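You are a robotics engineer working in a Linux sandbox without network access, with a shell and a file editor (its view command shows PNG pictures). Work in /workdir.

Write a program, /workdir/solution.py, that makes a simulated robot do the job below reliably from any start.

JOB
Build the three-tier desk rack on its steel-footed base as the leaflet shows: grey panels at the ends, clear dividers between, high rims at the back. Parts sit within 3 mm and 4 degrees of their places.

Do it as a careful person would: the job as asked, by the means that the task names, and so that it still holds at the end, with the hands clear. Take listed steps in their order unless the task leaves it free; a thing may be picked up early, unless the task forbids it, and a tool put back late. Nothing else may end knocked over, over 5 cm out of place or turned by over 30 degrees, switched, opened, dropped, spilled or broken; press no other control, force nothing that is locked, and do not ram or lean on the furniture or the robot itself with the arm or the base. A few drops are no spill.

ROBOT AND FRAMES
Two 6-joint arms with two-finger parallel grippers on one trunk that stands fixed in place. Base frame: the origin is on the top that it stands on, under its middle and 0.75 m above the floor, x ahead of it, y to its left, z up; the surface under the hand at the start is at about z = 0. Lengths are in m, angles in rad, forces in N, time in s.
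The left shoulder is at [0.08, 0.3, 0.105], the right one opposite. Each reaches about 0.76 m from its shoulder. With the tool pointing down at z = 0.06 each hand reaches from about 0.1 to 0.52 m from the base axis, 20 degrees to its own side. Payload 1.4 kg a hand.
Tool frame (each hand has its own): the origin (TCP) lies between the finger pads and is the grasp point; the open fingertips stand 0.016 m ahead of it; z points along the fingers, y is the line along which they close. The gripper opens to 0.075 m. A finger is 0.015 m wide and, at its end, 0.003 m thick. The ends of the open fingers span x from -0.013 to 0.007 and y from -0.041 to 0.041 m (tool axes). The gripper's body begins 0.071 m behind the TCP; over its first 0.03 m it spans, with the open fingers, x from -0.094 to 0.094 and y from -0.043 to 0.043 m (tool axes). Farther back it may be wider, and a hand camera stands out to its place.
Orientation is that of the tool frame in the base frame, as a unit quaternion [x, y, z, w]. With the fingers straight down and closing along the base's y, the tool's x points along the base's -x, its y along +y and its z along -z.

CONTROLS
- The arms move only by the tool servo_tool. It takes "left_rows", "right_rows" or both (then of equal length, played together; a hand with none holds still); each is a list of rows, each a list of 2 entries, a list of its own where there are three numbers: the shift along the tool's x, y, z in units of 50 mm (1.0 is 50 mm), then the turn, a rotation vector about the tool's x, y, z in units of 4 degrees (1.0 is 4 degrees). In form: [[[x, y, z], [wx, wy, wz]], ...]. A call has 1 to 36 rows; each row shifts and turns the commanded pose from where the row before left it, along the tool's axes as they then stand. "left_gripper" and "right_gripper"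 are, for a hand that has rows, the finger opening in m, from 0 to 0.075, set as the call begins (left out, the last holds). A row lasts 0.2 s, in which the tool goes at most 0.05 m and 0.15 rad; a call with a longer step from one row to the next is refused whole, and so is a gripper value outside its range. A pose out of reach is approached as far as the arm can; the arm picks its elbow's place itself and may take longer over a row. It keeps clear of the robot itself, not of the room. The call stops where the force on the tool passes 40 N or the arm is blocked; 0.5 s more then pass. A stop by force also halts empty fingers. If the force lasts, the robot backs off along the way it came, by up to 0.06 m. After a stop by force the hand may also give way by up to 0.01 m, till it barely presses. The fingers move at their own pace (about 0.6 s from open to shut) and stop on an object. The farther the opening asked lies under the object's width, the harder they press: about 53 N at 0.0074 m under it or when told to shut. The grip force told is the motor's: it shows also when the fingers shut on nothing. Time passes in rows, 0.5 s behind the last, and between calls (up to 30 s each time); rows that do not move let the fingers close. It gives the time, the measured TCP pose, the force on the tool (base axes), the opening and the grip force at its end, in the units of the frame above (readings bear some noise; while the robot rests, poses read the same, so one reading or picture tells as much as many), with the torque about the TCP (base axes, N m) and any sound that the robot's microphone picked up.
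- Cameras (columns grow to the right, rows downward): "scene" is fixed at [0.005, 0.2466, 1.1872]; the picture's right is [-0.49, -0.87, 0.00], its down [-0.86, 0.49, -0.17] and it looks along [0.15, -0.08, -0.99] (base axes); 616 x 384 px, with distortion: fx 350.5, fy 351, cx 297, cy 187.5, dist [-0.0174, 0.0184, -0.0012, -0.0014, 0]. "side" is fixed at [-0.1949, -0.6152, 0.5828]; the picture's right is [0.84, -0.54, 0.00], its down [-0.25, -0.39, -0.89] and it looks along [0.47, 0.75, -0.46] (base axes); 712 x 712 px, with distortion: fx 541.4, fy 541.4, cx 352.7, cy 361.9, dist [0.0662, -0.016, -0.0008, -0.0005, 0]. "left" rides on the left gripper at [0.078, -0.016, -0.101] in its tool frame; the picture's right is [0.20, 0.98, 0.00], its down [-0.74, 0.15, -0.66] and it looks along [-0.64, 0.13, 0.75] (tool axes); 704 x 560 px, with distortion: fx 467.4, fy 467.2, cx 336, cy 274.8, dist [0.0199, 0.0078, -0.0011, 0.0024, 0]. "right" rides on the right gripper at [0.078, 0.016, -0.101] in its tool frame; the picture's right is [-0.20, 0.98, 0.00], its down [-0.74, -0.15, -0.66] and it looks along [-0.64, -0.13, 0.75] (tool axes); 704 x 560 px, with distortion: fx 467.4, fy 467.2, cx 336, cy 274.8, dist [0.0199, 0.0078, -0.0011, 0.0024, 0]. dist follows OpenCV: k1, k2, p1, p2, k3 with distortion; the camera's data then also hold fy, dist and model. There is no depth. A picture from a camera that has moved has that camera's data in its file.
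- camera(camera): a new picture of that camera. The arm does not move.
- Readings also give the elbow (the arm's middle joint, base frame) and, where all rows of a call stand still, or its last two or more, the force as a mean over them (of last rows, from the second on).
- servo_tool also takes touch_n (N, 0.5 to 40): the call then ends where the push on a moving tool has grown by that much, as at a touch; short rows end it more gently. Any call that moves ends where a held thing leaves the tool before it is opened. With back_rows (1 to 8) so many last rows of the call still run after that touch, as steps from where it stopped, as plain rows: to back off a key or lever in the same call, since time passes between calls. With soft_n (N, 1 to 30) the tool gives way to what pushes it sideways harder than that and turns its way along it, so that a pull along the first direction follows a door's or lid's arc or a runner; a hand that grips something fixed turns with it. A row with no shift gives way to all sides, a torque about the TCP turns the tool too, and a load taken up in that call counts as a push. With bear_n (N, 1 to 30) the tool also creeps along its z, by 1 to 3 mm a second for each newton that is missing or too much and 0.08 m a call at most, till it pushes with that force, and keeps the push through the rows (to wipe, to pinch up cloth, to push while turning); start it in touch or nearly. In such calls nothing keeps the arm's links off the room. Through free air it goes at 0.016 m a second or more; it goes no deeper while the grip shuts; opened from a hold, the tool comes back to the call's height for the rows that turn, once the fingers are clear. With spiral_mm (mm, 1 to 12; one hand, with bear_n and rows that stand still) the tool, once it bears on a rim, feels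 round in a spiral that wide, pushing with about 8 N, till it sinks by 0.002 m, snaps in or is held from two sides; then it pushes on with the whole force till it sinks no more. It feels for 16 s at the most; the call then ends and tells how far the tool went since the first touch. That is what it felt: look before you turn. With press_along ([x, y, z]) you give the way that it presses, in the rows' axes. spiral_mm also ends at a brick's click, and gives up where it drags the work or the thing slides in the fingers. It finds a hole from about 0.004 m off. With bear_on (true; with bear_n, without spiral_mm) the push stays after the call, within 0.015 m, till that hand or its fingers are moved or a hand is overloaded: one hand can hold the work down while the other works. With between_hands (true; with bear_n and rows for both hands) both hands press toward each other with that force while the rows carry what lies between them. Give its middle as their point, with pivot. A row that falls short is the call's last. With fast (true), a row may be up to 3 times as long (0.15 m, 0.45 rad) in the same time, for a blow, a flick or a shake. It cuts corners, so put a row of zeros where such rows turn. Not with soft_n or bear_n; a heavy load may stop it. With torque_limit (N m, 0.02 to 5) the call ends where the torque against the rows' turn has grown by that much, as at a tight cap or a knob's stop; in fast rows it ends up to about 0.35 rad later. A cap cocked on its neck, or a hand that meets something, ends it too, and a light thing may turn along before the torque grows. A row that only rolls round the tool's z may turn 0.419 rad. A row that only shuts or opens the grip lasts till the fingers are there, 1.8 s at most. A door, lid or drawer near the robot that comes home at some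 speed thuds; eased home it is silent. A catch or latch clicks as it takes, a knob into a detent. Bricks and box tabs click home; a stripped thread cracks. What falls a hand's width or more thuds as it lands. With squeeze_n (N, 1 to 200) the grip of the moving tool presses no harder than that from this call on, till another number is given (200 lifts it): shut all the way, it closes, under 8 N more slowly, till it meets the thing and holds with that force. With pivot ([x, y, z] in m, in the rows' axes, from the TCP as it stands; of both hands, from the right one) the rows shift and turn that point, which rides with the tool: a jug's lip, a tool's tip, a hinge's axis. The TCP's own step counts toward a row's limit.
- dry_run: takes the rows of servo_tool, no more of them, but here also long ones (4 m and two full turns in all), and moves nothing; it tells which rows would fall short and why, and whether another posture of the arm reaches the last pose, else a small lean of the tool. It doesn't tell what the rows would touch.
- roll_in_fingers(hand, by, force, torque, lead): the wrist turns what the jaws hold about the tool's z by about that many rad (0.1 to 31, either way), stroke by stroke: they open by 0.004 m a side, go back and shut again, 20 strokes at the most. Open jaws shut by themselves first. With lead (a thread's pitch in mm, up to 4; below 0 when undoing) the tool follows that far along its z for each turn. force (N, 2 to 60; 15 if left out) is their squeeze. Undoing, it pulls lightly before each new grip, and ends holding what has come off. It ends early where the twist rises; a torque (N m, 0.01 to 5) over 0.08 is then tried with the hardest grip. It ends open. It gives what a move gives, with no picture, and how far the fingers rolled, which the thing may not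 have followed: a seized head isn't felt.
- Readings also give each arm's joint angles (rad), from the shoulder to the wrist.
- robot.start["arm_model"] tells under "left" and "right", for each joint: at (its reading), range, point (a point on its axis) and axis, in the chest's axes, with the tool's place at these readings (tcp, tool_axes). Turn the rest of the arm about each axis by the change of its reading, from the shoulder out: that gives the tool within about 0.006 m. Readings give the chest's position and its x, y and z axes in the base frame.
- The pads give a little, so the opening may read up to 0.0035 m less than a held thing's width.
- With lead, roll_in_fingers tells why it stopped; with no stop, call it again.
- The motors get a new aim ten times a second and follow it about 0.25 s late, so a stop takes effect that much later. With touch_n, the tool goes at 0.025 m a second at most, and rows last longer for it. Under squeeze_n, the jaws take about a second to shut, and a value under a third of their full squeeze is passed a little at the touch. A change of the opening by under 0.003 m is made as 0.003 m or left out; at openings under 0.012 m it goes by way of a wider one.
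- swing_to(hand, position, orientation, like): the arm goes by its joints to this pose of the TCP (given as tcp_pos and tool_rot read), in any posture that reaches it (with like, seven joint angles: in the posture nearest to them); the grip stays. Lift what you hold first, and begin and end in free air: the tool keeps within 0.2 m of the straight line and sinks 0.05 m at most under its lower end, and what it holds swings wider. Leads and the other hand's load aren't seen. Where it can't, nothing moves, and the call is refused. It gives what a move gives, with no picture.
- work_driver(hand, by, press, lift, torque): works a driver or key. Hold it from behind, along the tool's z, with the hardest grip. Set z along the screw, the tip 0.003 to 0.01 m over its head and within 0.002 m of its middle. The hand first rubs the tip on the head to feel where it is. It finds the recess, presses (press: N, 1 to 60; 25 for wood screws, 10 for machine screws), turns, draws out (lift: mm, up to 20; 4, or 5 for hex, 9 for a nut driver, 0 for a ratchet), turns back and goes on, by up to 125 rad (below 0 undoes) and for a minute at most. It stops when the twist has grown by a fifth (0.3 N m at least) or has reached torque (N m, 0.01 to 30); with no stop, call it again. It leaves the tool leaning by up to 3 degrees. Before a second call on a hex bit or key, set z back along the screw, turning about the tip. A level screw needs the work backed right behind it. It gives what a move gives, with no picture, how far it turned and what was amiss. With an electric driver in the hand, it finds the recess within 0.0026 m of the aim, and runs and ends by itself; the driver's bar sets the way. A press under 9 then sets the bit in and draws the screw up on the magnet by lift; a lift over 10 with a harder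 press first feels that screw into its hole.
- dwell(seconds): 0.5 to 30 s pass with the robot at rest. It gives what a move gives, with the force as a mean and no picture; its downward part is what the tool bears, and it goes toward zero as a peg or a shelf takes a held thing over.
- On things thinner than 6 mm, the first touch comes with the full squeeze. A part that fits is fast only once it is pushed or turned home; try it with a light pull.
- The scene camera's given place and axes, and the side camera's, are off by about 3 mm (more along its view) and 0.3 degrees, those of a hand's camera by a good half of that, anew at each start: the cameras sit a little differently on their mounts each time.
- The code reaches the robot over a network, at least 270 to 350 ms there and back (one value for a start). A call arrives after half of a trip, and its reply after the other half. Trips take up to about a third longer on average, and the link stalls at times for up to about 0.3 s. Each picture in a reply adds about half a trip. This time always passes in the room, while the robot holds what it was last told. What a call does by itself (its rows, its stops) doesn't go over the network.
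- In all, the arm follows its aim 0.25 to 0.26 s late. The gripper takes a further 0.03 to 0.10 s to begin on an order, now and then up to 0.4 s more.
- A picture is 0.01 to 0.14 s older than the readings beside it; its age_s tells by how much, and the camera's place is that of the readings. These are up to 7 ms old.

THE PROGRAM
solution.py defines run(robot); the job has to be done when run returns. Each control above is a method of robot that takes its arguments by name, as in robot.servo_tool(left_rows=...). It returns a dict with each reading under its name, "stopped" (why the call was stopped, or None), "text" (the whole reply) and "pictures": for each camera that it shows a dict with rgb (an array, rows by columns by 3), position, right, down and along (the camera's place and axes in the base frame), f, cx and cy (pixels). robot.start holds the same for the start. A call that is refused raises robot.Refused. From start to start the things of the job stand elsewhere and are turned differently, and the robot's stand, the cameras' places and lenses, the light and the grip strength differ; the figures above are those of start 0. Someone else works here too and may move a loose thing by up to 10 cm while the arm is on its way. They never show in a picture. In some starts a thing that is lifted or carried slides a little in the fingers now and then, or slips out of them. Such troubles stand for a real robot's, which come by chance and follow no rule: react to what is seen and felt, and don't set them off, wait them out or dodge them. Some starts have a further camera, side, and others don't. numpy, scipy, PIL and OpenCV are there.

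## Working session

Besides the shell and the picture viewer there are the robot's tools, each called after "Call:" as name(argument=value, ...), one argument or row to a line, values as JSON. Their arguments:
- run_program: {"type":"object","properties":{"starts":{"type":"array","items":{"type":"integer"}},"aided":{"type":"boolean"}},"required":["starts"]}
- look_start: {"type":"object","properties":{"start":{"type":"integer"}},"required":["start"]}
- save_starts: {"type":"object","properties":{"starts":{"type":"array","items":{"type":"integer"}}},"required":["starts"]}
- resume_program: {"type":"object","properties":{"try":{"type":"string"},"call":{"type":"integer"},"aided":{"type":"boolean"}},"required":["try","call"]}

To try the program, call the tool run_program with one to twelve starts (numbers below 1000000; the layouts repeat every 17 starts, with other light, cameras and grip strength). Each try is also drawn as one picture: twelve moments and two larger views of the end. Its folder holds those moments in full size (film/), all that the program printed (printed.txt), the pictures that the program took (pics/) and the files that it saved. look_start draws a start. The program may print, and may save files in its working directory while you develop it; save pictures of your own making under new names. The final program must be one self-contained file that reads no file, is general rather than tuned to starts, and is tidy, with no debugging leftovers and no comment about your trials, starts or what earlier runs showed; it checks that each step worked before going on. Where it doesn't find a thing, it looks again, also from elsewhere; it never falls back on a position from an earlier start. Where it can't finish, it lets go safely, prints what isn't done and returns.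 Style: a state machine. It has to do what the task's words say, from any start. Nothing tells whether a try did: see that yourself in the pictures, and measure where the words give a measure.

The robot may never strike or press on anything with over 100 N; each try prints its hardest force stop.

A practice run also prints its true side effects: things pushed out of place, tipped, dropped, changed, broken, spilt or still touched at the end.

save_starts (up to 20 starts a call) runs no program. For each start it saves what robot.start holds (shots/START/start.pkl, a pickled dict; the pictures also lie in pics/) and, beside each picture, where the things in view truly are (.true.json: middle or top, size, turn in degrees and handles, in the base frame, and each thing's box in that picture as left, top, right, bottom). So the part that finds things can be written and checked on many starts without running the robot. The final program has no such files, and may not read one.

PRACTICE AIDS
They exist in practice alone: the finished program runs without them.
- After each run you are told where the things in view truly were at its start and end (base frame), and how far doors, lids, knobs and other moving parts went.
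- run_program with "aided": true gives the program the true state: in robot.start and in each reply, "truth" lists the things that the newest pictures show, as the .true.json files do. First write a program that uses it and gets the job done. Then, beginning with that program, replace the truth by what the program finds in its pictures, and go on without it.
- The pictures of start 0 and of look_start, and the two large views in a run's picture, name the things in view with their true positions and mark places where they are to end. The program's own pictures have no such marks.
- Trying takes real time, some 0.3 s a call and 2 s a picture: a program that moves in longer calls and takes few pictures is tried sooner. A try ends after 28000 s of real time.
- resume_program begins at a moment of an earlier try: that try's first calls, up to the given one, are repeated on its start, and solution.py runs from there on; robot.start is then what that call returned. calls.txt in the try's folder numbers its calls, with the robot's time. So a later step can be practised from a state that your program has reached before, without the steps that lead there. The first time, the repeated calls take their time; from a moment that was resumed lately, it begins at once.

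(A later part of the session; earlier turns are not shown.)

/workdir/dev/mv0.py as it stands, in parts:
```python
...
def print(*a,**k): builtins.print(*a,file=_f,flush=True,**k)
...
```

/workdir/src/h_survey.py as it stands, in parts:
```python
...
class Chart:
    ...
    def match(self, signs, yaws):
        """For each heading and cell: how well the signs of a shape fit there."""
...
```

```bash
cd /workdir; grep -n "shades\|found\|TROUBLE\|####" runs/014_start55/log.txt | cut -c1-220 | head -20; echo; for s in 61 65 54 52; do echo == $s; grep -n "shades\|TROUBLE\|####" runs/014_start$s/log.txt | cut -c1-200; done
```

```text
190:   shades [('base', -1.0, 52), ('shelf', -1.0, 101), ('shelf', 0.0, 0), ('holde', 0.0, 0), ('grey ', -0.03, 2), ('clear', 0.48, 2), ('grey ', -0.06, 2), ('grey ', -0.17, 2), ('clear', 0.49, 2), ('grey ', 0.01, 2)]
191:   found base [0.153  0.5627 0.0075] 132.4
192:   found shelf [0.4734 0.3888 0.    ] 88.5
193:   found shelf [0.2417 0.1347 0.0005] -69.9
194:   found holder [ 0.2417 -0.2273 -0.0038] -89.9
195:   found leaflet [ 0.5136 -0.1037  0.0001] -94.3
197:#### move base by left lean 0 grip [0.    0.049 0.046] q 0.30 to [0.247 0.493 0.008] 70 on None
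227:!! TROUBLE no arm reaches for the grey panel
368:   shades [('base', -1.0, 52), ('shelf', -1.0, 101), ('shelf', 0.0, 0), ('holde', 0.0, 0), ('grey ', -0.03, 2), ('clear', 0.48, 2), ('grey ', -0.06, 2), ('grey ', -0.17, 2), ('clear', 0.49, 2), ('grey ', 0.01, 2)]
369:   found base [0.2504 0.4945 0.0077] 69.8
370:   found shelf [ 0.4707  0.3905 -0.    ] 88.7
371:   found shelf [0.2416 0.1354 0.0007] -70.1
372:   found holder [ 0.2403 -0.2241 -0.0027] -89.9
373:   found leaflet [ 0.5131 -0.1     0.    ] -94.2
375:!! TROUBLE no arm reaches for the grey panel
516:   shades [('base', -1.0, 52), ('shelf', -1.0, 101), ('shelf', 0.0, 0), ('holde', 0.0, 0), ('grey ', -0.03, 2), ('clear', 0.48, 2), ('grey ', -0.06, 2), ('grey ', -0.17, 2), ('clear', 0.49, 2), ('grey ', 0.01, 2)]
517:   found base [0.2507 0.4927 0.0069] 69.5
518:   found shelf [0.4715 0.3908 0.0002] 88.5
519:   found shelf [0.242  0.1351 0.0007] -70.0
520:   found holder [ 0.2406 -0.2241 -0.0035] -90.1

== 61
194:   shades [('shelf', -1.0, 102), ('shelf', 0.0, 0), ('base', 1.0, 69), ('holde', 0.0, 0), ('grey ', -0.07, 2), ('clear', 0.54, 2), ('grey ', -0.04, 2), ('grey ', -0.03, 2), ('clear', 0.46, 2), ('g
201:#### move base by right lean 0 grip [0.    0.049 0.046] q 0.28 to [ 0.209 -0.13   0.008] -44 on None
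243:#### move clear divider by right lean 20 grip [0.    0.012 0.026] q 0.28 to [ 0.187 -0.099  0.069] 136 on base
298:#### move grey panel by right lean 20 grip [0.    0.012 0.026] q 0.28 to [ 0.124 -0.037  0.069] 136 on base
377:#### move grey panel by right lean 20 grip [0.    0.012 0.026] q 0.28 to [ 0.302 -0.211  0.069] 136 on base
440:#### move shelf by left lean 20 grip [0.    0.049 0.046] q 0.29 to [ 0.454  0.113 -0.   ] 63 on None
481:#### move shelf by left lean 30 grip [0.    0.049 0.046] q 0.28 to [ 0.213 -0.124  0.11 ] -44 on base
545:#### move clear divider by right lean 40 grip [0.    0.022 0.026] q 0.22 to [ 0.187 -0.099  0.171] 136 on shelf
610:#### move grey panel by right lean 50 grip [0.    0.026 0.026] q 0.27 to [ 0.124 -0.037  0.171] 136 on shelf
708:#### move grey panel by right lean 50 grip [0.    0.026 0.026] q 0.27 to [ 0.301 -0.211  0.171] 135 on shelf
789:#### move shelf by left lean 20 grip [0.    0.049 0.046] q 0.20 to [ 0.228  0.174 -0.   ] -83 on None
822:#### move shelf by left lean 42 grip [0.    0.049 0.046] q 0.28 to [ 0.212 -0.125  0.212] -44 on shelf
1264:!! TROUBLE the shelf does not go in
1318:   shades [('shelf', -1.0, 102), ('shelf', 0.0, 0), ('base', 1.0, 69), ('holde', 0.0, 0), ('grey ', -0.07, 2), ('clear', 0.54, 2), ('grey ', -0.04, 2), ('grey ', -0.03, 2), ('clear', 0.46, 2), ('
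1680:!! TROUBLE the shelf does not go in
1735:   shades [('shelf', -1.0, 102), ('shelf', 0.0, 0), ('base', 1.0, 69), ('holde', 0.0, 0), ('grey ', -0.07, 2), ('clear', 0.54, 2), ('grey ', -0.04, 2), ('grey ', -0.03, 2), ('clear', 0.46, 2), ('
1764:#### move shelf by left lean 42 grip [0.    0.049 0.046] q 0.28 to [ 0.212 -0.126  0.212] -45 on shelf
== 65
170:   shades [('shelf', -1.0, 72), ('shelf', -0.8, 10), ('base', 1.0, 71), ('holde', 0.0, 0), ('grey ', -0.21, 2), ('clear', 0.29, 2), ('grey ', -0.11, 2), ('grey ', 0.03, 2), ('clear', 0.29, 2), ('g
177:#### move base by right lean 10 grip [0.    0.049 0.046] q 0.29 to [ 0.419 -0.121  0.008] 164 on None
217:#### move grey panel by right lean 50 grip [-0.    -0.026  0.026] q 0.24 to [ 0.535 -0.157  0.069] -16 on base
292:#### move clear divider by right lean 30 grip [-0.    -0.017  0.026] q 0.27 to [ 0.45  -0.132  0.069] -17 on base
353:#### move grey panel by right lean 20 grip [-0.    -0.012  0.026] q 0.29 to [ 0.296 -0.086  0.069] -17 on base
422:#### move shelf by right lean 30 grip [0.    0.049 0.046] q 0.28 to [ 0.416 -0.122  0.109] 163 on base
437:!! TROUBLE the shelf has left the fingers
587:   shades [('shelf', -1.0, 72), ('shelf', -0.8, 10), ('base', 1.0, 71), ('holde', 0.0, 0), ('grey ', -0.21, 2), ('clear', 0.29, 2), ('grey ', -0.11, 2), ('grey ', 0.03, 2), ('clear', 0.29, 2), ('g
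594:#### move shelf by right lean 30 grip [0.    0.049 0.046] q 0.28 to [ 0.416 -0.122  0.11 ] 163 on base
661:#### move grey panel by right lean 60 grip [-0.    -0.029  0.026] q 0.21 to [ 0.535 -0.157  0.171] -17 on shelf
778:#### move clear divider by right lean 50 grip [-0.    -0.026  0.026] q 0.27 to [ 0.449 -0.131  0.171] -16 on shelf
862:#### move grey panel by right lean 40 grip [-0.    -0.022  0.026] q 0.28 to [ 0.296 -0.086  0.171] -16 on shelf
927:#### move shelf by left lean 10 grip [0.    0.049 0.046] q 0.29 to [ 0.362  0.208 -0.   ] -106 on None
957:#### move shelf by right lean 42 grip [0.    0.049 0.046] q 0.15 to [ 0.416 -0.121  0.212] 163 on shelf
1192:!! TROUBLE the shelf does not go in
1263:   shades [('shelf', -1.0, 72), ('shelf', -0.8, 10), ('base', 1.0, 71), ('holde', 0.0, 0), ('grey ', -0.21, 2), ('clear', 0.29, 2), ('grey ', -0.11, 2), ('grey ', 0.03, 2), ('clear', 0.29, 2), ('
1460:!! TROUBLE the shelf does not go in
1533:   shades [('shelf', -1.0, 72), ('shelf', -0.8, 10), ('base', 1.0, 71), ('holde', 0.0, 0), ('grey ', -0.21, 2), ('clear', 0.29, 2), ('grey ', -0.11, 2), ('grey ', 0.03, 2), ('clear', 0.29, 2), ('
1559:#### move shelf by right lean 42 grip [0.    0.049 0.046] q 0.15 to [ 0.415 -0.122  0.213] 163 on shelf
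== 54
193:   shades [('shelf', -0.31, 75), ('base', 1.0, 40), ('shelf', -1.0, 69), ('holde', 0.0, 0), ('grey ', 0.08, 2), ('clear', 0.34, 2), ('grey ', -0.19, 2), ('grey ', -0.38, 2), ('clear', 0.32, 2), ('
200:#### move base by left lean 0 grip [0.    0.049 0.046] q 0.30 to [0.313 0.183 0.008] 140 on None
239:#### move grey panel by right lean 60 grip [0.    0.029 0.026] q 0.26 to [0.22  0.261 0.069] 140 on base
600:#### move grey panel by right lean 30 grip [0.    0.017 0.026] q 0.25 to [0.409 0.102 0.069] 139 on base
749:#### move clear divider by right lean 40 grip [0.    0.022 0.026] q 0.28 to [0.343 0.16  0.069] 139 on base
815:#### move shelf by left lean 30 grip [0.    0.049 0.046] q 0.28 to [0.316 0.184 0.11 ] 139 on base
920:#### move clear divider by right lean 60 grip [0.    0.029 0.026] q 0.26 to [0.343 0.16  0.171] 139 on shelf
1028:#### move grey panel by right lean 60 grip [0.    0.029 0.026] q 0.27 to [0.222 0.267 0.171] 138 on shelf
1187:#### move grey panel by right lean 50 grip [0.    0.026 0.026] q 0.27 to [0.409 0.102 0.171] 139 on shelf
1281:#### move shelf by left lean 42 grip [0.    0.049 0.046] q 0.28 to [0.316 0.184 0.212] 138 on shelf
== 52
178:   shades [('shelf', -1.0, 49), ('shelf', -1.0, 38), ('base', 1.0, 75), ('holde', 0.0, 0), ('grey ', 0.05, 2), ('clear', 0.43, 2), ('grey ', -0.11, 2), ('grey ', -0.25, 2), ('clear', 0.41, 2), ('g
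185:#### move base by right lean 20 grip [0.    0.049 0.046] q 0.21 to [0.233 0.049 0.008] 145 on None
232:#### move grey panel by right lean 10 grip [-0.    -0.006  0.026] q 0.16 to [ 0.333 -0.025  0.069] -35 on base
424:#### move clear divider by right lean 10 grip [-0.    -0.006  0.026] q 0.17 to [0.261 0.025 0.069] -35 on base
526:#### move grey panel by right lean 20 grip [-0.    -0.012  0.026] q 0.28 to [0.129 0.118 0.069] -35 on base
633:#### move shelf by left lean 30 grip [0.    0.049 0.046] q 0.28 to [0.231 0.046 0.11 ] 145 on base
702:#### move grey panel by right lean 30 grip [-0.    -0.017  0.026] q 0.22 to [ 0.333 -0.025  0.171] -35 on shelf
791:#### move clear divider by right lean 30 grip [-0.    -0.017  0.026] q 0.24 to [0.261 0.025 0.171] -35 on shelf
862:#### move grey panel by right lean 40 grip [-0.    -0.022  0.026] q 0.28 to [0.129 0.116 0.172] -35 on shelf
929:#### move shelf by left lean 42 grip [0.    0.049 0.046] q 0.18 to [0.232 0.045 0.212] 145 on shelf
```

```bash
cd /workdir; sed -n 822,1010p runs/014_start61/log.txt | grep -v " fit " | cut -c1-230
```

```text
#### move shelf by left lean 42 grip [0.    0.049 0.046] q 0.28 to [ 0.212 -0.125  0.212] -44 on shelf
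== approach  #268 t827 real 1694
   #269 t836 l n14 at [0.2737 0.1794 0.113 ] miss [ -2.6  -0.0  -3.2 | -0.29  1.27  0.41] dq [ 3  5  9  1 -8  8] F [0.4, 0.5, -0.8] w 0.0277
   -> rel [-46.6  -0.3 -50.1 |  0.52 -0.41 -0.90] doubt [0.9 0.8 1. ] true ([0.225, 0.177, 0.025], -83.0, 0, 'est', [0.227, 0.173, 0.024])
   #271 t840 l n6 at [0.2748 0.1792 0.0726] miss [ -0.6   0.5  -0.6 |  0.23 -0.01 -0.39] dq [  0   2  -1   5   2 -10] F [0.2, 2.0, 1.3] w 0.0277
   -> rel [-19.1   0.4 -19.5 |  0.06  0.28  0.52] doubt [0.7 0.7 0.8] true ([0.225, 0.177, 0.025], -83.0, 0, 'est', [0.226, 0.173, 0.024])
   #273 t844 l n4 at [0.2749 0.1792 0.0461] miss [ -0.3   0.4  -0.1 |  0.16  0.31 -0.29] dq [ 1  7 -6 10  0 -8] F [-0.4, 0.2, 2.2] w 0.0277
== grasp  #273 t844 real 1713
   #275 t850 l n13 at [0.2758 0.182  0.1134] miss [  0.9   2.5  -2.2 |  0.78 -0.17  0.04] dq [ 2  3  3 -1 13 -7] F [0.7, -1.3, -5.5] w 0.0058
== carry  #275 t850 real 1719
   -> off [-201.8 225.1 -146.7 | -0.37  0.99 -38.54] doubt [1.1 1.6 1.4] in hand [  0.8   0.1  -0.3 |  0.32 -0.31  0.05] true ([-202.2, 222.0, -145.0], 'yaw', -38.0, 'tilt', 1)
   #277 t859 r n11 at [ 0.245  -0.3871  0.3324] miss [ -0.5  -3.2  -2.2 | -0.36  0.64 -0.78] dq [  0   2   3  -1 -18  -2] F [0.6, 0.1, -3.5] w 0.0282
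   route left corners 3 gaps [16. 24.] goal [-1.23  0.35  0.82  1.31  0.29  0.35] 1.4s
   #278 t867 l n30 at [ 0.2436 -0.0915  0.2873] miss [ -3.9  -0.8  -3.5 |  0.51  0.62 -0.02] dq [-8  5  1  9 -1 11] F [0.4, 0.1, -0.1] w 0.0058
== align  #278 t867 real 1742
   -> off [ -2.7  -3.6  29.4 |  0.05  0.94  0.14] doubt [2.1 2.8 3.5] in hand [  1.3   0.1  -1.2 |  0.19 -0.14  0.00] true ([-2.1, -6.4, 31.0], 'yaw', 1.0, 'tilt', 1)
   viewpoint right ['shelf', 'shelf'] cost 11.11 [-0.7  -0.6   1.65  1.35  0.18 -1.7 ] 0.1s
   -> off [ -2.7  -3.6  29.5 |  0.05  0.94  0.14] doubt [2.1 2.8 3.5] in hand [  1.3   0.1  -1.2 |  0.18 -0.14  0.00] true ([-2.1, -6.4, 30.0], 'yaw', 1.0, 'tilt', 1)
   #281 t871 l n3 at [ 0.2465 -0.0904  0.2731] miss [ -0.8   1.3   0.1 |  0.19  0.19  0.01] dq [ 0 -1 -2  8 -2  1] F [1.6, -6.0, 2.6] w 0.0058
   #282 t873 l n2 at [ 0.2474 -0.0924  0.2718] miss [  0.4  -0.5  -1.0 |  0.04 -0.17 -0.21] dq [ 0 -2  8 -8  0 -5] F [2.0, -6.2, 4.2] w 0.0058
   -> off [  1.0  -0.7  13.3 |  0.91 -0.35 -0.09] doubt [2.1 2.8 3.5] in hand [  1.4   0.1  -1.4 |  0.15 -0.15 -0.01] true ([1.4, -4.2, 13.0], 'yaw', 0.0, 'tilt', 1)
   -> off [  1.0  -0.7  13.3 |  0.91 -0.36 -0.09] doubt [2.1 2.8 3.5] in hand [  1.4   0.1  -1.4 |  0.15 -0.15 -0.01] true ([1.4, -4.2, 13.0], 'yaw', 0.0, 'tilt', 1)
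   -> off [  2.7  -1.0  15.1 |  0.69 -0.75  0.07] doubt [1.1 1.3 3.1] in hand [  1.4   0.1  -1.4 |  0.14 -0.15 -0.02] true ([1.4, -4.2, 13.0], 'yaw', 0.0, 'tilt', 1)
   -> off [  2.4  -1.0  15.1 |  0.71 -0.72  0.06] doubt [1.1 1.3 3.1] in hand [  1.3   0.1  -1.4 |  0.14 -0.15 -0.02] true ([1.4, -4.2, 13.0], 'yaw', 0.0, 'tilt', 1)
   #287 t880 l n2 at [ 0.2474 -0.0926  0.2718] miss [ -0.6  -0.9  -0.9 | -0.17 -0.06 -0.12] dq [ -2  -4  11 -10   0   0] F [1.1, -3.9, 1.8] w 0.0058
   -> off [  0.8  -1.1  13.6 |  0.83 -0.56 -0.09] doubt [1.4 1.7 3.3] in hand [  1.4   0.0  -1.5 |  0.13 -0.15 -0.02] true ([-0.0, -4.2, 12.0], 'yaw', 0.0, 'tilt', 1)
   -> off [  0.7  -1.2  13.6 |  0.83 -0.57 -0.09] doubt [1.4 1.7 3.3] in hand [  1.4   0.0  -1.5 |  0.13 -0.15 -0.02] true ([-0.0, -4.2, 12.0], 'yaw', 0.0, 'tilt', 1)
   -> off [  1.3  -1.0  14.7 |  0.76 -0.75 -0.01] doubt [1.  1.1 3. ] in hand [  1.4   0.0  -1.5 |  0.12 -0.15 -0.03] true ([-0.0, -4.2, 12.0], 'yaw', 0.0, 'tilt', 1)
   -> off [  1.2  -1.0  14.7 |  0.77 -0.74 -0.01] doubt [1.  1.1 3. ] in hand [  1.4   0.0  -1.5 |  0.12 -0.15 -0.03] true ([-0.0, -4.2, 12.0], 'yaw', 0.0, 'tilt', 1)
== seat  #291 t880 real 1785
   #292 t888 l n6 at [ 0.249  -0.0905  0.2637] miss [  1.1   1.9   2.9 | -0.13 -0.77 -0.02] dq [  0 -10   6  -5   9  -8] F [1.5, -5.2, 2.7] w 0.0058
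   #293 t890 l n5 at [ 0.2485 -0.0893  0.2633] miss [ -0.5   1.1   8.8 | -1.13 -0.40 -0.03] dq [  0 -11 -14   4   0   0] F [1.0, -5.1, 5.0] w 0.0058
   -> off [  0.6   1.8   5.0 |  0.87 -2.08 -0.09] doubt [1.8 2.2 3.5] in hand [  1.5   0.0  -1.8 |  0.15 -0.14 -0.04] true ([-1.4, -1.4, 4.0], 'yaw', 0.0, 'tilt', 2)
   -> off [  0.6   1.8   5.0 |  0.86 -2.08 -0.09] doubt [1.8 2.2 3.5] in hand [  1.5   0.0  -1.8 |  0.15 -0.14 -0.04] true ([-0.7, -0.7, 5.0], 'yaw', 0.0, 'tilt', 2)
   -> off [  1.6   1.5   6.5 |  0.73 -2.39 -0.04] doubt [1.1 1.2 3.1] in hand [  1.4   0.0  -1.7 |  0.15 -0.14 -0.04] true ([-0.7, -0.7, 5.0], 'yaw', 0.0, 'tilt', 2)
   -> off [  1.2   1.3   4.4 |  0.86 -2.06 -0.10] doubt [1.  1.1 2. ] in hand [  1.4   0.0  -1.7 |  0.15 -0.13 -0.04] true ([-0.7, -0.7, 5.0], 'yaw', 0.0, 'tilt', 2)
   #298 t899 l n6 at [ 0.2478 -0.0884  0.2643] miss [ -1.4   2.9  14.4 | -1.90 -0.62 -0.08] dq [  0 -25 -13   3  -1   0] F [0.5, -4.3, 7.0] w 0.0058
   -> off [  0.2   1.3   7.8 | -0.14 -3.79 -0.19] doubt [1.7 2.  3.3] in hand [  1.5   0.0  -1.8 |  0.21 -0.01 -0.04] true ([-2.1, -0.7, 8.0], 'yaw', 0.0, 'tilt', 4)
   -> off [  0.2   1.3   7.8 | -0.15 -3.79 -0.19] doubt [1.7 2.  3.3] in hand [  1.5   0.0  -1.8 |  0.21 -0.01 -0.04] true ([-1.4, -1.4, 8.0], 'yaw', 0.0, 'tilt', 4)
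   -> off [  1.0   0.8   9.0 | -0.25 -4.04 -0.21] doubt [1.1 1.1 2.9] in hand [  1.4   0.0  -1.8 |  0.21 -0.00 -0.04] true ([-1.4, -1.4, 8.0], 'yaw', 0.0, 'tilt', 4)
   -> off [  1.0   0.8   9.0 | -0.25 -4.04 -0.21] doubt [1.1 1.1 2.9] in hand [  1.4   0.0  -1.8 |  0.21 -0.00 -0.04] true ([-1.4, -1.4, 8.0], 'yaw', 0.0, 'tilt', 4)
   #303 t907 l n5 at [ 0.2469 -0.0869  0.2851] miss [ -1.1   3.2  -1.8 |  0.42  0.15 -0.01] dq [  0 -10  16   2   0   0] F [-1.1, 6.3, -8.7] w 0.0058
== align  #303 t907 real 1838
   -> off [ -2.0   2.0  28.1 |  0.06 -3.46 -0.27] doubt [1.7 2.1 3.4] in hand [  1.5   0.0  -1.8 |  0.21  0.04 -0.04] true ([-4.2, 0.0, 28.0], 'yaw', 0.0, 'tilt', 3)
   viewpoint right ['shelf', 'shelf'] cost 11.11 [-0.7  -0.61  1.64  1.35  0.17 -1.7 ] 0.1s
   -> off [ -2.0   2.0  28.1 |  0.06 -3.46 -0.27] doubt [1.7 2.1 3.4] in hand [  1.5   0.0  -1.8 |  0.21  0.03 -0.04] true ([-4.2, 0.0, 28.0], 'yaw', 0.0, 'tilt', 3)
   #306 t910 l n3 at [ 0.2488 -0.0904  0.2721] miss [ -0.3   1.8   0.1 |  0.17  0.20  0.17] dq [ 1 -2  0  7 -1  3] F [-1.0, 5.5, -8.3] w 0.0058
   #307 t911 l n2 at [ 0.2499 -0.0909  0.2713] miss [  0.5   1.0  -1.0 |  0.37  0.13  0.12] dq [ 2  3 -3  7  0  0] F [-2.0, 5.5, -8.2] w 0.0058
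   #308 t913 l n2 at [ 0.2493 -0.0926  0.2726] miss [ -0.2  -0.5   0.3 | -0.03  0.10 -0.02] dq [ 0  3 -6  3 -2  1] F [-1.3, 4.1, -7.3] w 0.0058
   -> off [  1.0  -0.9  15.7 | -0.32  0.45  0.08] doubt [1.9 2.6 3.4] in hand [  1.5   0.0  -1.8 |  0.21  0.04 -0.04] true ([1.4, -1.4, 16.0], 'yaw', 1.0, 'tilt', 1)
   -> off [  1.0  -0.9  15.7 | -0.32  0.45  0.08] doubt [1.9 2.6 3.4] in hand [  1.5   0.0  -1.8 |  0.21  0.04 -0.04] true ([1.4, -1.4, 16.0], 'yaw', 1.0, 'tilt', 1)
   -> off [  2.0  -0.2  16.7 | -0.37  0.24  0.26] doubt [1.  1.2 3. ] in hand [  1.4   0.0  -1.8 |  0.21  0.05 -0.04] true ([1.4, -1.4, 16.0], 'yaw', 1.0, 'tilt', 1)
   -> off [  1.9  -0.2  16.7 | -0.37  0.24  0.26] doubt [1.  1.2 3. ] in hand [  1.4   0.0  -1.8 |  0.21  0.05 -0.04] true ([1.4, -1.4, 16.0], 'yaw', 1.0, 'tilt', 1)
   #313 t920 l n2 at [ 0.2501 -0.0928  0.2731] miss [  0.5  -0.8   1.4 |  0.25 -0.08 -0.19] dq [  0  11 -23  14   0  -4] F [1.4, -7.1, 2.6] w 0.0058
   -> off [  1.7  -0.3  15.8 | -0.18  0.27 -0.24] doubt [1.3 1.6 3.2] in hand [  1.5   0.0  -1.8 |  0.19  0.05 -0.04] true ([1.4, -2.8, 14.0], 'yaw', 0.0, 'tilt', 1)
   -> off [  1.7  -0.3  15.9 | -0.19  0.27 -0.24] doubt [1.3 1.6 3.2] in hand [  1.5   0.0  -1.8 |  0.19  0.05 -0.04] true ([1.4, -2.8, 14.0], 'yaw', 0.0, 'tilt', 1)
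   -> off [  1.9  -0.3  16.6 | -0.26  0.15 -0.21] doubt [1.  1.1 2.9] in hand [  1.5   0.0  -1.9 |  0.19  0.06 -0.04] true ([0.7, -2.1, 14.0], 'yaw', 0.0, 'tilt', 1)
   -> off [  1.8  -0.4  16.6 | -0.25  0.16 -0.22] doubt [1.  1.1 2.9] in hand [  1.5   0.0  -1.9 |  0.19  0.06 -0.04] true ([0.7, -2.1, 14.0], 'yaw', 0.0, 'tilt', 1)
   #318 t927 l n2 at [ 0.249  -0.0926  0.2739] miss [ -0.7  -0.6   2.1 | -0.34  0.04 -0.35] dq [ 0 -1 -6  0 -6 -3] F [0.7, -6.0, 3.1] w 0.0058
   #319 t928 l n2 at [ 0.2497 -0.0923  0.2726] miss [  0.1  -0.6   0.6 | -0.30 -0.03  0.09] dq [ 0 -2  2 -5  0  2] F [2.1, -6.4, 3.9] w 0.0058
   -> off [  1.9  -0.4  15.5 | -0.63 -0.08  0.14] doubt [1.5 1.8 3.2] in hand [  1.5   0.0  -1.9 |  0.19  0.06 -0.04] true ([2.1, -2.1, 13.0], 'yaw', 0.0, 'tilt', 1)
   -> off [  1.9  -0.4  15.5 | -0.63 -0.08  0.14] doubt [1.5 1.8 3.2] in hand [  1.5   0.0  -1.9 |  0.19  0.06 -0.04] true ([2.1, -2.1, 13.0], 'yaw', 0.0, 'tilt', 1)
```

```bash
cd /workdir; ls runs/014_start61/ov | awk -F_ '$1>=279 && $1<=305' | tr '\n' ' '; cat dev/mont.py; cat dev/replay.py; grep -n "check" -A6 runs/014_start61/log.txt | grep "off" | cut -c1-220
```

```text
279_left.jpg 280_right.jpg 283_left.jpg 284_right.jpg 285_scene.jpg 286_side.jpg 288_left.jpg 289_right.jpg 290_scene.jpg 291_side.jpg 294_left.jpg 295_right.jpg 296_scene.jpg 297_side.jpg 299_left.jpg 300_right.jpg 301_scene.jpg 302_side.jpg 304_left.jpg 305_right.jpg import sys
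from PIL import Image, ImageDraw
# usage: mont.py out cols scale rot files...
out=sys.argv[1]; cols=int(sys.argv[2]); sc=float(sys.argv[3]); rot=int(sys.argv[4]); fs=sys.argv[5:]
ims=[]
for f in fs:
    i=Image.open(f).convert('RGB')
    if rot: i=i.rotate(rot,expand=True)
    i=i.resize((int(i.width*sc),int(i.height*sc)),Image.LANCZOS)
    ImageDraw.Draw(i).text((4,4),'/'.join(f.split('/')[-3:]),fill=(255,255,0)); ims.append(i)
w=max(i.width for i in ims);h=max(i.height for i in ims)
W=Image.new('RGB',(w*cols,h*((len(ims)+cols-1)//cols)))
for j,i in enumerate(ims): W.paste(i,((j%cols)*w,(j//cols)*h))
W.save(out)
# feeds a recorded try back to the current solution.py
import pickle,sys,os,json,glob
os.chdir('/workdir/dev')
exec(open('/workdir/solution.py').read())
class Replay:
    Refused=type('Refused',(Exception,),{})
    def __init__(s,d):
        d=os.path.abspath(d);s.start,s.rec=pickle.load(open(d+'/rec.pkl','rb'));s.i=0
        s.files=[f for f in sorted(glob.glob(d+'/pics/*.png')) if '/000_' not in f];s.k=0
    def __getattr__(s,name):
        def call(**k):
            if s.i>=len(s.rec): raise SystemExit('recording over')
            n,kk,r=s.rec[s.i];s.i+=1
            assert n==name,(s.i,n,name)
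            r=dict(r)
            if r.get('pictures'):
                P={}
                for c,d in r['pictures'].items():
                    rgb=cv2.imread(s.files[s.k])[:,:,::-1];s.k+=1;assert int(rgb.sum())==d['rgb'];P[c]=dict(d,rgb=rgb)
                r['pictures']=P
            return r
        return call
def alltruth(R):
    th={}
    for r in [R.start]+[x[2] for x in R.rec]:
        for t in r.get('truth') or []: th[(t['name'],tuple(t['centre']))]=t
    return list(th.values())
241-   -> off [ -0.4   7.1   0.1 |  0.00 -0.01 -0.03] doubt  in hand  true ([0.211, -0.121, 0.029], -45.0, 0, 'est', [0.213, -0.124, 0.029])
296-   -> off [ -0.0   0.2  -0.1 | -0.09 -0.23  0.17] doubt [0.6 0.8 0.9] in hand  true ([-0.8, -0.0, -0.4], 'yaw', -180.0, 'tilt', 0)
375-   -> off [ -0.0   0.1   0.5 | -0.09 -0.28  0.05] doubt [0.6 0.8 0.9] in hand  true ([-0.7, 0.7, -0.4], 'yaw', -180.0, 'tilt', 0)
479-   -> off [  0.0  -0.2  -0.0 |  0.03  0.02  0.27] doubt  in hand  true ([0.454, 0.114, 0.025], 63.0, 0, 'est', [0.454, 0.113, 0.025])
608-   -> off [ -0.3  -0.1   0.5 |  0.16 -0.25  0.11] doubt [0.7 0.8 0.8] in hand  true ([-0.1, 0.7, -0.4], 'yaw', -180.0, 'tilt', 0)
706-   -> off [ -0.4  -0.1   0.4 |  0.10 -0.17  0.08] doubt [0.8 0.8 0.9] in hand  true ([-0.7, 0.7, -0.4], 'yaw', -180.0, 'tilt', 0)
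787-   -> off [  0.1  -0.1  -0.1 |  0.08  0.07 -0.03] doubt [0.8 0.8 1. ] in hand  true ([0.7, -0.7, -0.4], 'yaw', -180.0, 'tilt', 0)
820-   -> off [  1.2  -0.3  -0.1 | -0.14 -0.08  0.18] doubt  in hand  true ([0.225, 0.177, 0.025], -83.0, 0, 'est', [0.228, 0.173, 0.024])
1762-   -> off [  2.4   3.7   0.2 |  0.11  0.09  0.02] doubt  in hand  true ([0.232, 0.176, 0.025], -83.0, 0, 'est', [0.232, 0.171, 0.025])
2115-   -> off [  0.1   0.2  -0.2 | -0.06  0.08 -0.12] doubt [0.7 0.9 1. ] in hand  true ([-0.0, -0.0, -0.0], 'yaw', 0.0, 'tilt', 0)
```

```bash
cd /workdir; d=runs/014_start61/ov; python dev/mont.py /tmp/m.png 3 0.8 0 $d/283_left.jpg $d/294_left.jpg $d/299_left.jpg $d/286_side.jpg $d/297_side.jpg $d/302_side.jpg
```

```text
(no output)
```

View /tmp/m.png

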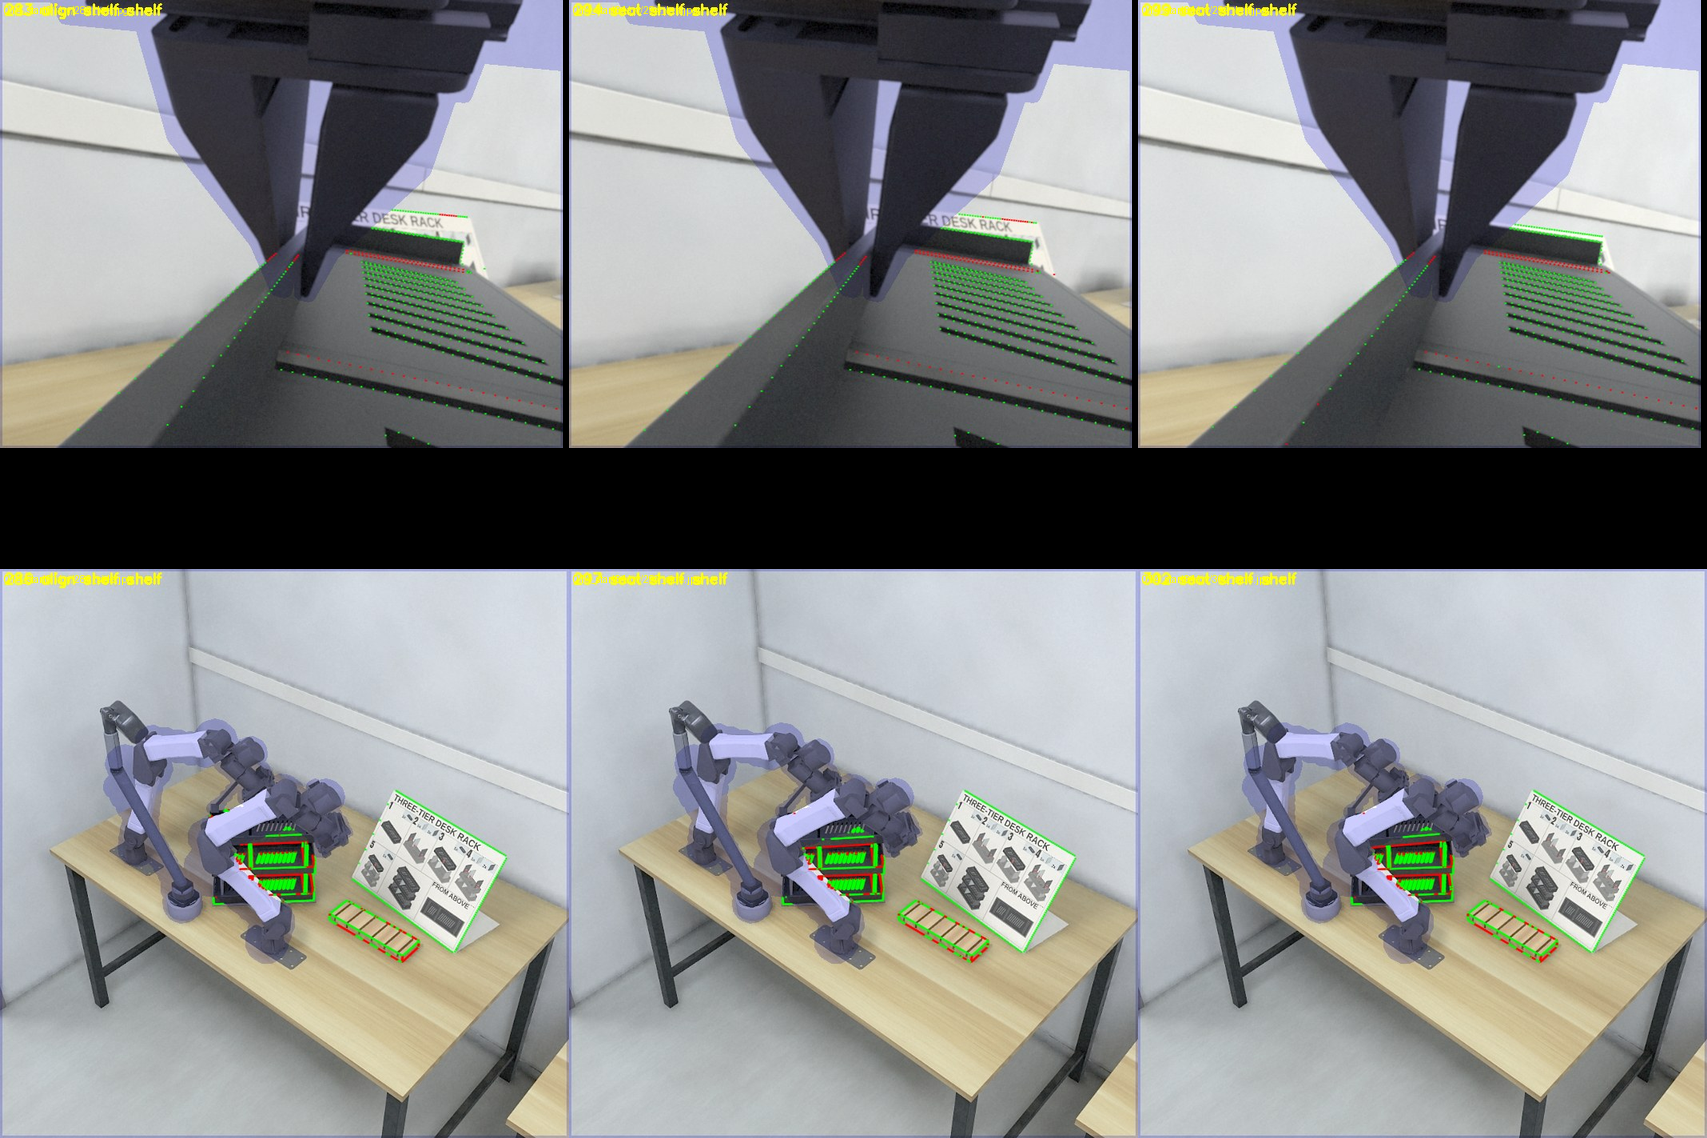

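```bash
cd /workdir; cat > dev/seats.py <<'E'
import sys,re
# prints the seat states of a run compactly; argv: log, filter word
L=[l.rstrip() for l in open(sys.argv[1]) if " fit " not in l]
word=sys.argv[2] if len(sys.argv)>2 else ""
lo,hi=(int(x) for x in sys.argv[3:5]) if len(sys.argv)>3 else (0,10**6)
on=False;mv="";last=None;n=0
def short(l):
    l=re.sub(r"in hand \[.*?\] ","",l); l=re.sub(r" at \[.*?\]","",l); l=re.sub(r" w 0\.\d+","",l); l=re.sub(r" +"," ",l); return l.replace("'","")[:170]
for i,l in enumerate(L):
    if l.startswith("####"):
        mv=l
        if word in mv and "on None" not in mv and lo<=n<=hi: print(l)
    m=re.match(r"== (\w+)  #(\d+)",l)
    if m:
        n=int(m.group(2))
        on=m.group(1)=="seat" and word in mv and lo<=n<=hi
        if on: print("== seat #%d from"%n,short(last))
    elif "-> off" in l:
        last=l
        if on and "-> off" not in L[i+1]: print("   ",short(l))
    elif on: print("   ",short(l))
E
python dev/seats.py runs/014_start61/log.txt "move shelf" 305 420
```

```text
== seat #335 from  -> off [ 0.8 0.7 14.9 | -0.93 0.00 0.01] doubt [1. 1.1 2.8] true ([0.7, -0.7, 13.0], yaw, 0.0, tilt, 1)
     #336 t952 l n6 miss [ 0.3 -0.3 5.1 | -0.78 -0.41 -0.05] dq [ 0 -6 -7 -3 1 -2] F [1.9, -5.9, 4.1]
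     #337 t958 l n21 miss [ 2.2 3.8 0.2 | 0.09 0.27 0.34] dq [10 -7 6 4 -6 -1] F [-2.6, 4.8, -7.7]
     #338 t960 l n4 miss [ 0.5 -1.0 6.5 | -0.88 -0.42 -0.03] dq [ 0 -2 -17 2 1 -1] F [1.4, -5.9, 5.3]
     -> off [ 1.1 1.3 2.0 | -0.43 -0.64 -0.03] doubt [0.9 1.1 2. ] true ([-0.0, 0.0, 1.0], yaw, 0.0, tilt, 0)
     #343 t967 l n5 miss [ -0.6 1.8 12.6 | -1.36 -0.52 0.02] dq [ 0 -13 -25 13 0 0] F [1.1, -5.5, 6.8]
     -> off [ 1.6 0.5 4.5 | -1.07 -1.98 -0.13] doubt [0.9 1.1 1.9] true ([0.7, -0.7, 4.0], yaw, 0.0, tilt, 2)
     #348 t974 l n5 miss [ -0.6 3.3 -1.2 | 0.41 0.11 0.09] dq [ 1 -9 13 3 1 0] F [-1.5, 5.9, -9.6]
== seat #354 from  -> off [ 1.0 0.2 15.9 | -0.50 0.20 0.24] doubt [1. 1.1 2.9] true ([0.7, -0.7, 15.0], yaw, 1.0, tilt, 1)
     #355 t985 l n6 miss [ -0.9 0.4 6.2 | -0.98 -0.12 -0.17] dq [ 1 -10 -7 0 -5 0] F [1.0, -5.6, 4.2]
     #356 t990 l n21 miss [ 0.9 1.0 -0.2 | -0.04 0.43 -0.08] dq [ 7 -1 0 2 -11 -2] F [-1.9, 4.7, -8.8]
     #357 t992 l n4 miss [ 0.8 -0.2 5.9 | -0.67 -0.45 0.15] dq [ 0 -1 -17 4 4 0] F [0.3, -5.9, 3.4]
     -> off [ 2.2 0.6 1.8 | -0.47 -0.57 -0.08] doubt [0.9 1.1 2. ] true ([1.4, 0.0, 1.0], yaw, 0.0, tilt, 0)
     #361 t999 l n5 miss [ -0.8 2.3 14.0 | -1.91 -0.72 0.01] dq [ 0 -24 -13 1 0 0] F [2.2, -4.9, 6.1]
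     -> off [ 2.9 0.3 6.7 | -1.34 -2.46 -0.12] doubt [1. 1.1 2.6] true ([1.4, 0.0, 5.0], yaw, 0.0, tilt, 2)
     #365 t1005 l n5 miss [ -0.5 2.4 -0.4 | 0.31 0.10 0.06] dq [ 1 -5 5 6 0 0] F [-1.7, 5.1, -9.1]
== seat #371 from  -> off [ 0.9 0.8 16.7 | -0.95 0.29 0.02] doubt [1. 1.2 2.9] true ([0.7, 0.7, 16.0], yaw, 0.0, tilt, 1)
     #372 t1015 l n6 miss [ 0.6 -0.4 4.3 | -0.66 0.07 0.09] dq [ 3 1 -15 5 -5 2] F [2.4, -5.6, 3.7]
     #373 t1020 l n21 miss [ 0.7 1.1 0.4 | -0.18 0.01 -0.00] dq [ 3 -6 8 -5 -3 -2] F [-2.6, 5.9, -7.9]
     #374 t1022 l n4 miss [ -0.2 0.3 6.8 | -0.84 -0.31 -0.01] dq [ 0 -6 -14 4 0 0] F [0.2, -5.8, 4.4]
     -> off [ 1.2 -0.0 2.7 | -0.51 -0.95 -0.19] doubt [0.9 1.1 2. ] true ([0.7, -0.7, 1.0], yaw, 0.0, tilt, 1)
     #378 t1028 l n5 miss [ -1.2 1.6 14.6 | -2.14 -0.76 -0.30] dq [ 0 -26 -10 -5 -4 -4] F [0.0, -1.2, 3.1]
     -> off [ 1.5 -0.8 8.2 | -1.57 -3.09 -0.54] doubt [1. 1.1 2.7] true ([-0.0, -1.4, 7.0], yaw, 0.0, tilt, 3)
    !! TROUBLE the shelf does not go in
== seat #401 from  -> off [ 1.0 -1.3 15.2 | -0.12 -0.51 -0.25] doubt [1.3 1.9 2.9] true ([0.7, -6.4, 13.0], yaw, 0.0, tilt, 0)
     #402 t1084 l n6 miss [ -0.2 -0.6 9.0 | -1.53 -0.46 -0.08] dq [ 0 -11 -11 -6 -2 0] F [0.9, -5.3, 5.6]
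     #403 t1090 l n21 miss [ -0.7 0.5 8.6 | -1.56 -0.42 -0.14] dq [ 0 -18 0 -10 -3 -1] F [-0.8, 4.5, -4.0]
     #404 t1092 l n5 miss [ -0.4 1.3 0.9 | -0.20 -0.09 0.01] dq [ 0 -9 10 -5 0 0] F [-1.6, 6.1, -9.4]
== seat #420 from  -> off [ 0.8 0.3 14.0 | -0.19 -0.01 -0.09] doubt [1.1 1.7 2.9] true ([0.7, -3.5, 11.0], yaw, 0.0, tilt, 1)
     #421 t1114 l n5 miss [ -0.1 -0.4 7.3 | -1.08 -0.36 -0.11] dq [ 0 -6 -14 0 -2 -1] F [1.3, -6.2, 5.3]
     #422 t1120 l n21 miss [ 0.0 0.7 7.9 | -1.38 -0.14 -0.24] dq [ 4 -14 -5 -5 -10 -3] F [-1.3, 6.1, -5.5]
     #423 t1122 l n5 miss [ -0.4 0.8 1.1 | -0.03 -0.02 -0.01] dq [ 0 -2 -2 3 0 0] F [-1.3, 6.5, -8.5]
```

```bash
cd /workdir; python dev/seats.py runs/014_start65/log.txt "move shelf" 290 440; grep viewpoint runs/014_start65/log.txt | tail -22 | cut -c1-100 | sort | uniq -c | sort -rn | head -8
```

```text
== seat #306 from  -> off [ 1.2 -0.2 12.7 | 0.31 -0.20 0.03] doubt [0.8 0.7 0.7] true ([-0.0, -0.0, 11.0], yaw, 0.0, tilt, 1)
     #307 t981 r n5 miss [ -0.6 -0.4 0.5 | -0.04 0.05 -0.04] dq [ 0 0 -2 4 0 -1] F [4.5, 1.7, 2.6]
     #308 t983 r n4 miss [ -0.7 -0.7 6.7 | 0.59 -0.97 -0.12] dq [ -1 -11 -10 2 -1 -2] F [4.2, 2.7, 3.3]
     -> off [ 0.4 0.2 3.4 | -0.69 1.07 -0.16] doubt [0.8 0.7 0.8] true ([-0.0, -0.0, 1.0], yaw, 0.0, tilt, 1)
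     #311 t990 r n6 miss [ -1.3 -1.0 11.0 | 1.02 -1.57 -0.10] dq [ -1 -19 -15 2 1 -2] F [2.0, 1.9, 6.4]
     -> off [ 2.0 0.2 4.5 | -2.26 1.10 -0.18] doubt [0.8 0.7 0.8] true ([0.7, 1.2, 3.0], yaw, 0.0, tilt, 2)
     #314 t997 r n5 miss [ -0.9 -1.1 -1.8 | -0.21 0.51 -0.13] dq [-2 2 1 7 1 -1] F [-3.1, -3.3, -7.4]
== seat #321 from  -> off [ 0.1 0.5 12.9 | 0.42 -0.07 0.36] doubt [0.7 1. 0.7] true ([-0.3, 1.0, 12.0], yaw, 0.0, tilt, 1)
     #322 t1020 r n5 miss [ -0.9 -0.2 -0.5 | 0.08 -0.09 0.06] dq [ 1 -6 10 -5 1 0] F [4.3, 1.8, 2.3]
     #323 t1022 r n4 miss [ -0.9 -0.8 6.9 | 0.74 -1.21 -0.22] dq [ 0 -16 -4 -3 -2 -4] F [2.6, 1.3, 3.9]
     -> off [ 0.6 0.6 3.5 | -1.24 1.07 -0.14] doubt [0.7 1. 0.7] true ([0.7, 1.2, 3.0], yaw, 0.0, tilt, 2)
     #326 t1029 r n6 miss [ -1.5 -0.1 11.2 | 1.00 -1.44 -0.05] dq [ 1 -16 -19 7 0 -4] F [3.2, 0.6, 4.5]
     -> off [ 2.0 -0.1 4.4 | -2.70 0.92 -0.15] doubt [0.6 1. 0.7] true ([1.6, 1.5, 3.0], yaw, 0.0, tilt, 3)
     #329 t1035 r n5 miss [ -0.9 -1.2 -3.2 | -0.43 0.69 -0.17] dq [-1 3 4 8 -1 -1] F [-3.1, -2.5, -7.1]
== seat #335 from  -> off [ 1.0 -1.0 12.8 | -0.29 -0.21 0.24] doubt [0.6 0.8 0.7] true ([-0.0, -0.0, 11.0], yaw, 0.0, tilt, 1)
     #336 t1052 r n5 miss [ -1.0 -0.2 2.0 | 0.41 -0.29 0.05] dq [-1 -8 2 -1 4 -1] F [3.1, 2.8, 2.0]
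     #337 t1054 r n5 miss [ -1.2 -0.9 7.9 | 0.72 -1.15 -0.04] dq [ 0 -16 -8 0 0 -1] F [3.5, 1.6, 3.7]
     -> off [ 1.1 -0.3 4.7 | -1.64 1.12 0.19] doubt [0.6 0.8 0.7] true ([0.7, 1.2, 3.0], yaw, 0.0, tilt, 2)
     #340 t1061 r n6 miss [ -1.5 -0.6 14.7 | 1.41 -2.41 0.11] dq [ 1 -31 -10 -9 0 2] F [2.2, 0.8, 7.3]
     -> off [ 1.4 -0.9 9.0 | -3.83 2.52 0.38] doubt [0.6 0.8 0.7] true ([2.6, 1.8, 7.0], yaw, 0.0, tilt, 4)
    !! TROUBLE the shelf does not go in
== seat #357 from  -> off [ 0.2 1.2 15.0 | -0.03 0.33 0.03] doubt [1. 1. 0.9] true ([-0.0, -0.0, 14.0], yaw, 0.0, tilt, 0)
     #358 t1134 r n6 miss [ 0.3 -1.3 4.6 | 0.40 -0.99 -0.26] dq [ -2 -11 0 -7 -4 -1] F [3.2, 2.0, 2.6]
     #359 t1140 r n21 miss [ -0.8 -1.3 4.6 | 0.37 -0.99 -0.09] dq [ 0 -15 4 -8 -4 1] F [3.9, 3.2, 2.9]
     #360 t1142 r n5 miss [ -0.0 0.1 0.2 | 0.20 -0.11 -0.11] dq [ 0 -2 1 -2 1 -3] F [-2.0, -3.8, -7.3]
== seat #367 from  -> off [ 0.1 0.8 13.4 | 0.04 0.18 -0.14] doubt [0.6 0.9 0.7] true ([-0.3, 1.0, 12.0], yaw, 0.0, tilt, 0)
     #368 t1163 r n5 miss [ -0.8 -0.2 0.0 | -0.09 0.11 0.01] dq [ 1 -1 -1 4 -1 -1] F [4.6, 2.8, 2.0]
     #369 t1165 r n4 miss [ -0.3 -0.2 6.2 | 0.52 -0.80 -0.01] dq [ 0 -7 -12 3 0 0] F [3.5, 1.8, 4.3]
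     -> off [ 0.7 0.1 2.6 | -0.51 0.77 -0.02] doubt [0.6 0.9 0.7] true ([1.0, 0.3, 2.0], yaw, 0.0, tilt, 1)
     #372 t1171 r n5 miss [ -0.7 -0.5 11.8 | 1.08 -1.66 -0.02] dq [ -1 -17 -18 1 0 0] F [2.2, 1.4, 5.1]
     -> off [ 1.1 -0.6 4.8 | -2.06 1.32 -0.02] doubt [0.6 0.9 0.7] true ([1.0, 0.3, 4.0], yaw, 0.0, tilt, 2)
     #375 t1178 r n5 miss [ -0.8 -1.0 -1.0 | -0.14 0.18 -0.07] dq [-1 -2 5 1 0 0] F [-1.7, -3.4, -6.4]
== seat #382 from  -> off [ 0.2 0.1 15.1 | 0.07 0.18 -0.16] doubt [0.7 1. 0.7] true ([-0.0, -0.0, 14.0], yaw, 0.0, tilt, 0)
     #383 t1196 r n6 miss [ -0.1 0.1 0.1 | 0.04 0.23 -0.20] dq [ 0 5 -8 9 0 -5] F [2.9, 2.3, 1.9]
     #384 t1198 r n4 miss [ -0.6 -0.4 6.2 | 0.54 -0.82 -0.01] dq [ 0 -9 -10 2 0 0] F [2.7, 2.7, 5.2]
     -> off [ 0.4 -0.2 2.4 | -0.63 0.57 -0.36] doubt [0.7 1. 0.7] true ([-0.0, -0.0, 1.0], yaw, 0.0, tilt, 1)
     #387 t1205 r n5 miss [ -1.6 -1.1 13.6 | 1.37 -2.11 -0.01] dq [ 0 -27 -12 -4 0 0] F [1.5, 1.1, 6.2]
     -> off [ 0.9 -0.6 6.7 | -2.56 1.97 -0.27] doubt [0.7 1. 0.7] true ([1.0, 0.3, 6.0], yaw, 0.0, tilt, 3)
     #390 t1211 r n5 miss [ -0.4 -0.4 -0.4 | -0.05 0.10 -0.00] dq [-1 -1 2 1 0 0] F [-2.3, -3.4, -7.3]
== seat #397 from  -> off [ 1.1 -0.8 15.1 | -0.01 0.13 0.04] doubt [0.7 0.8 0.7] true ([0.3, -1.0, 14.0], yaw, 0.0, tilt, 0)
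     #398 t1228 r n6 miss [ 0.1 -0.3 0.6 | -0.17 0.04 0.16] dq [-1 1 -3 2 0 5] F [3.1, 3.2, 1.2]
     #399 t1230 r n4 miss [ -0.8 -0.0 6.6 | 0.59 -0.91 0.07] dq [ 1 -10 -10 1 0 0] F [2.6, 3.0, 4.0]
     -> off [ 0.4 0.2 3.7 | -0.46 1.08 0.08] doubt [0.7 0.8 0.8] true ([-0.0, -0.0, 2.0], yaw, 0.0, tilt, 1)
     #402 t1239 r n6 miss [ -1.2 -0.8 15.1 | 1.40 -2.14 -0.00] dq [ 0 -24 -21 0 0 0] F [1.5, 2.0, 7.2]
     -> off [ 0.2 -0.1 9.0 | -2.55 2.84 0.06] doubt [0.7 0.8 0.7] true ([1.6, 1.5, 8.0], yaw, 0.0, tilt, 4)
    !! TROUBLE the shelf does not go in
#### move shelf by right lean 42 grip [0.    0.049 0.046] q 0.15 to [ 0.415 -0.122  0.213] 163 on shelf
== seat #438 from  -> off [ -0.2 -0.3 14.2 | 0.42 -0.15 -0.24] doubt [0.8 1.1 0.7] true ([-0.0, -0.0, 13.0], yaw, 0.0, tilt, 1)
     #439 t1370 r n6 miss [ 0.4 0.2 2.2 | 0.19 -0.34 0.07] dq [ 0 -1 -5 -1 1 1] F [4.0, 3.9, 1.9]
     #440 t1372 r n5 miss [ -0.4 -0.5 6.9 | 0.41 -0.83 -0.07] dq [ 0 -6 -17 7 -2 0] F [3.1, 3.4, 3.9]
     -> off [ -0.4 -0.9 3.2 | -0.74 1.15 -0.09] doubt [0.7 1. 0.7] true ([-0.3, 1.0, 2.0], yaw, 0.0, tilt, 1)
     #443 t1380 r n6 miss [ -0.8 -0.4 11.1 | 0.85 -1.45 0.01] dq [ 0 -14 -22 6 0 0] F [2.6, 2.6, 5.6]
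     -> off [ 0.4 -0.9 4.1 | -1.98 1.21 -0.07] doubt [0.7 1. 0.6] true ([0.7, 1.2, 3.0], yaw, 0.0, tilt, 2)
     #446 t1389 r n5 miss [ -1.2 -1.2 -3.3 | -0.61 0.95 0.06] dq [-1 6 0 12 1 3] F [-4.2, -2.7, -6.3]
      1    viewpoint right ['shelf'] cost 0.49 [ 1.37 -0.09  1.49  1.28 -0.01 -0.93] 1.4s
      1    viewpoint right ['grey panel'] cost 2.51 [-0.02  0.62  0.66  1.39  1.02  1.05] 2.0s
      1    viewpoint right ['base', 'grey panel'] cost 3.57 [ 0.88 -0.42  1.77  1.38 -0.45  0.21] 1.4s
      1    viewpoint left ['shelf'] cost 6.80 [ 0.29 -0.6   1.65  1.34 -0.19  1.7 ] 0.1s
      1    viewpoint left ['shelf', 'shelf'] cost 0.88 [-0.58 -0.18  1.46  1.07 -0.38 -0.84] 0.5s
      1    viewpoint left ['shelf', 'shelf'] cost 0.84 [-0.94 -0.38  1.64  0.99 -0.09  1.4 ] 1.0s
      1    viewpoint left ['shelf', 'shelf'] cost 0.74 [-0.58  0.11  1.12  1.37 -0.38 -0.8 ] 1.4s
      1    viewpoint left ['shelf', 'shelf'] cost 0.69 [-1.52  0.34  1.1   1.42  1.11 -0.69] 0.7s
```

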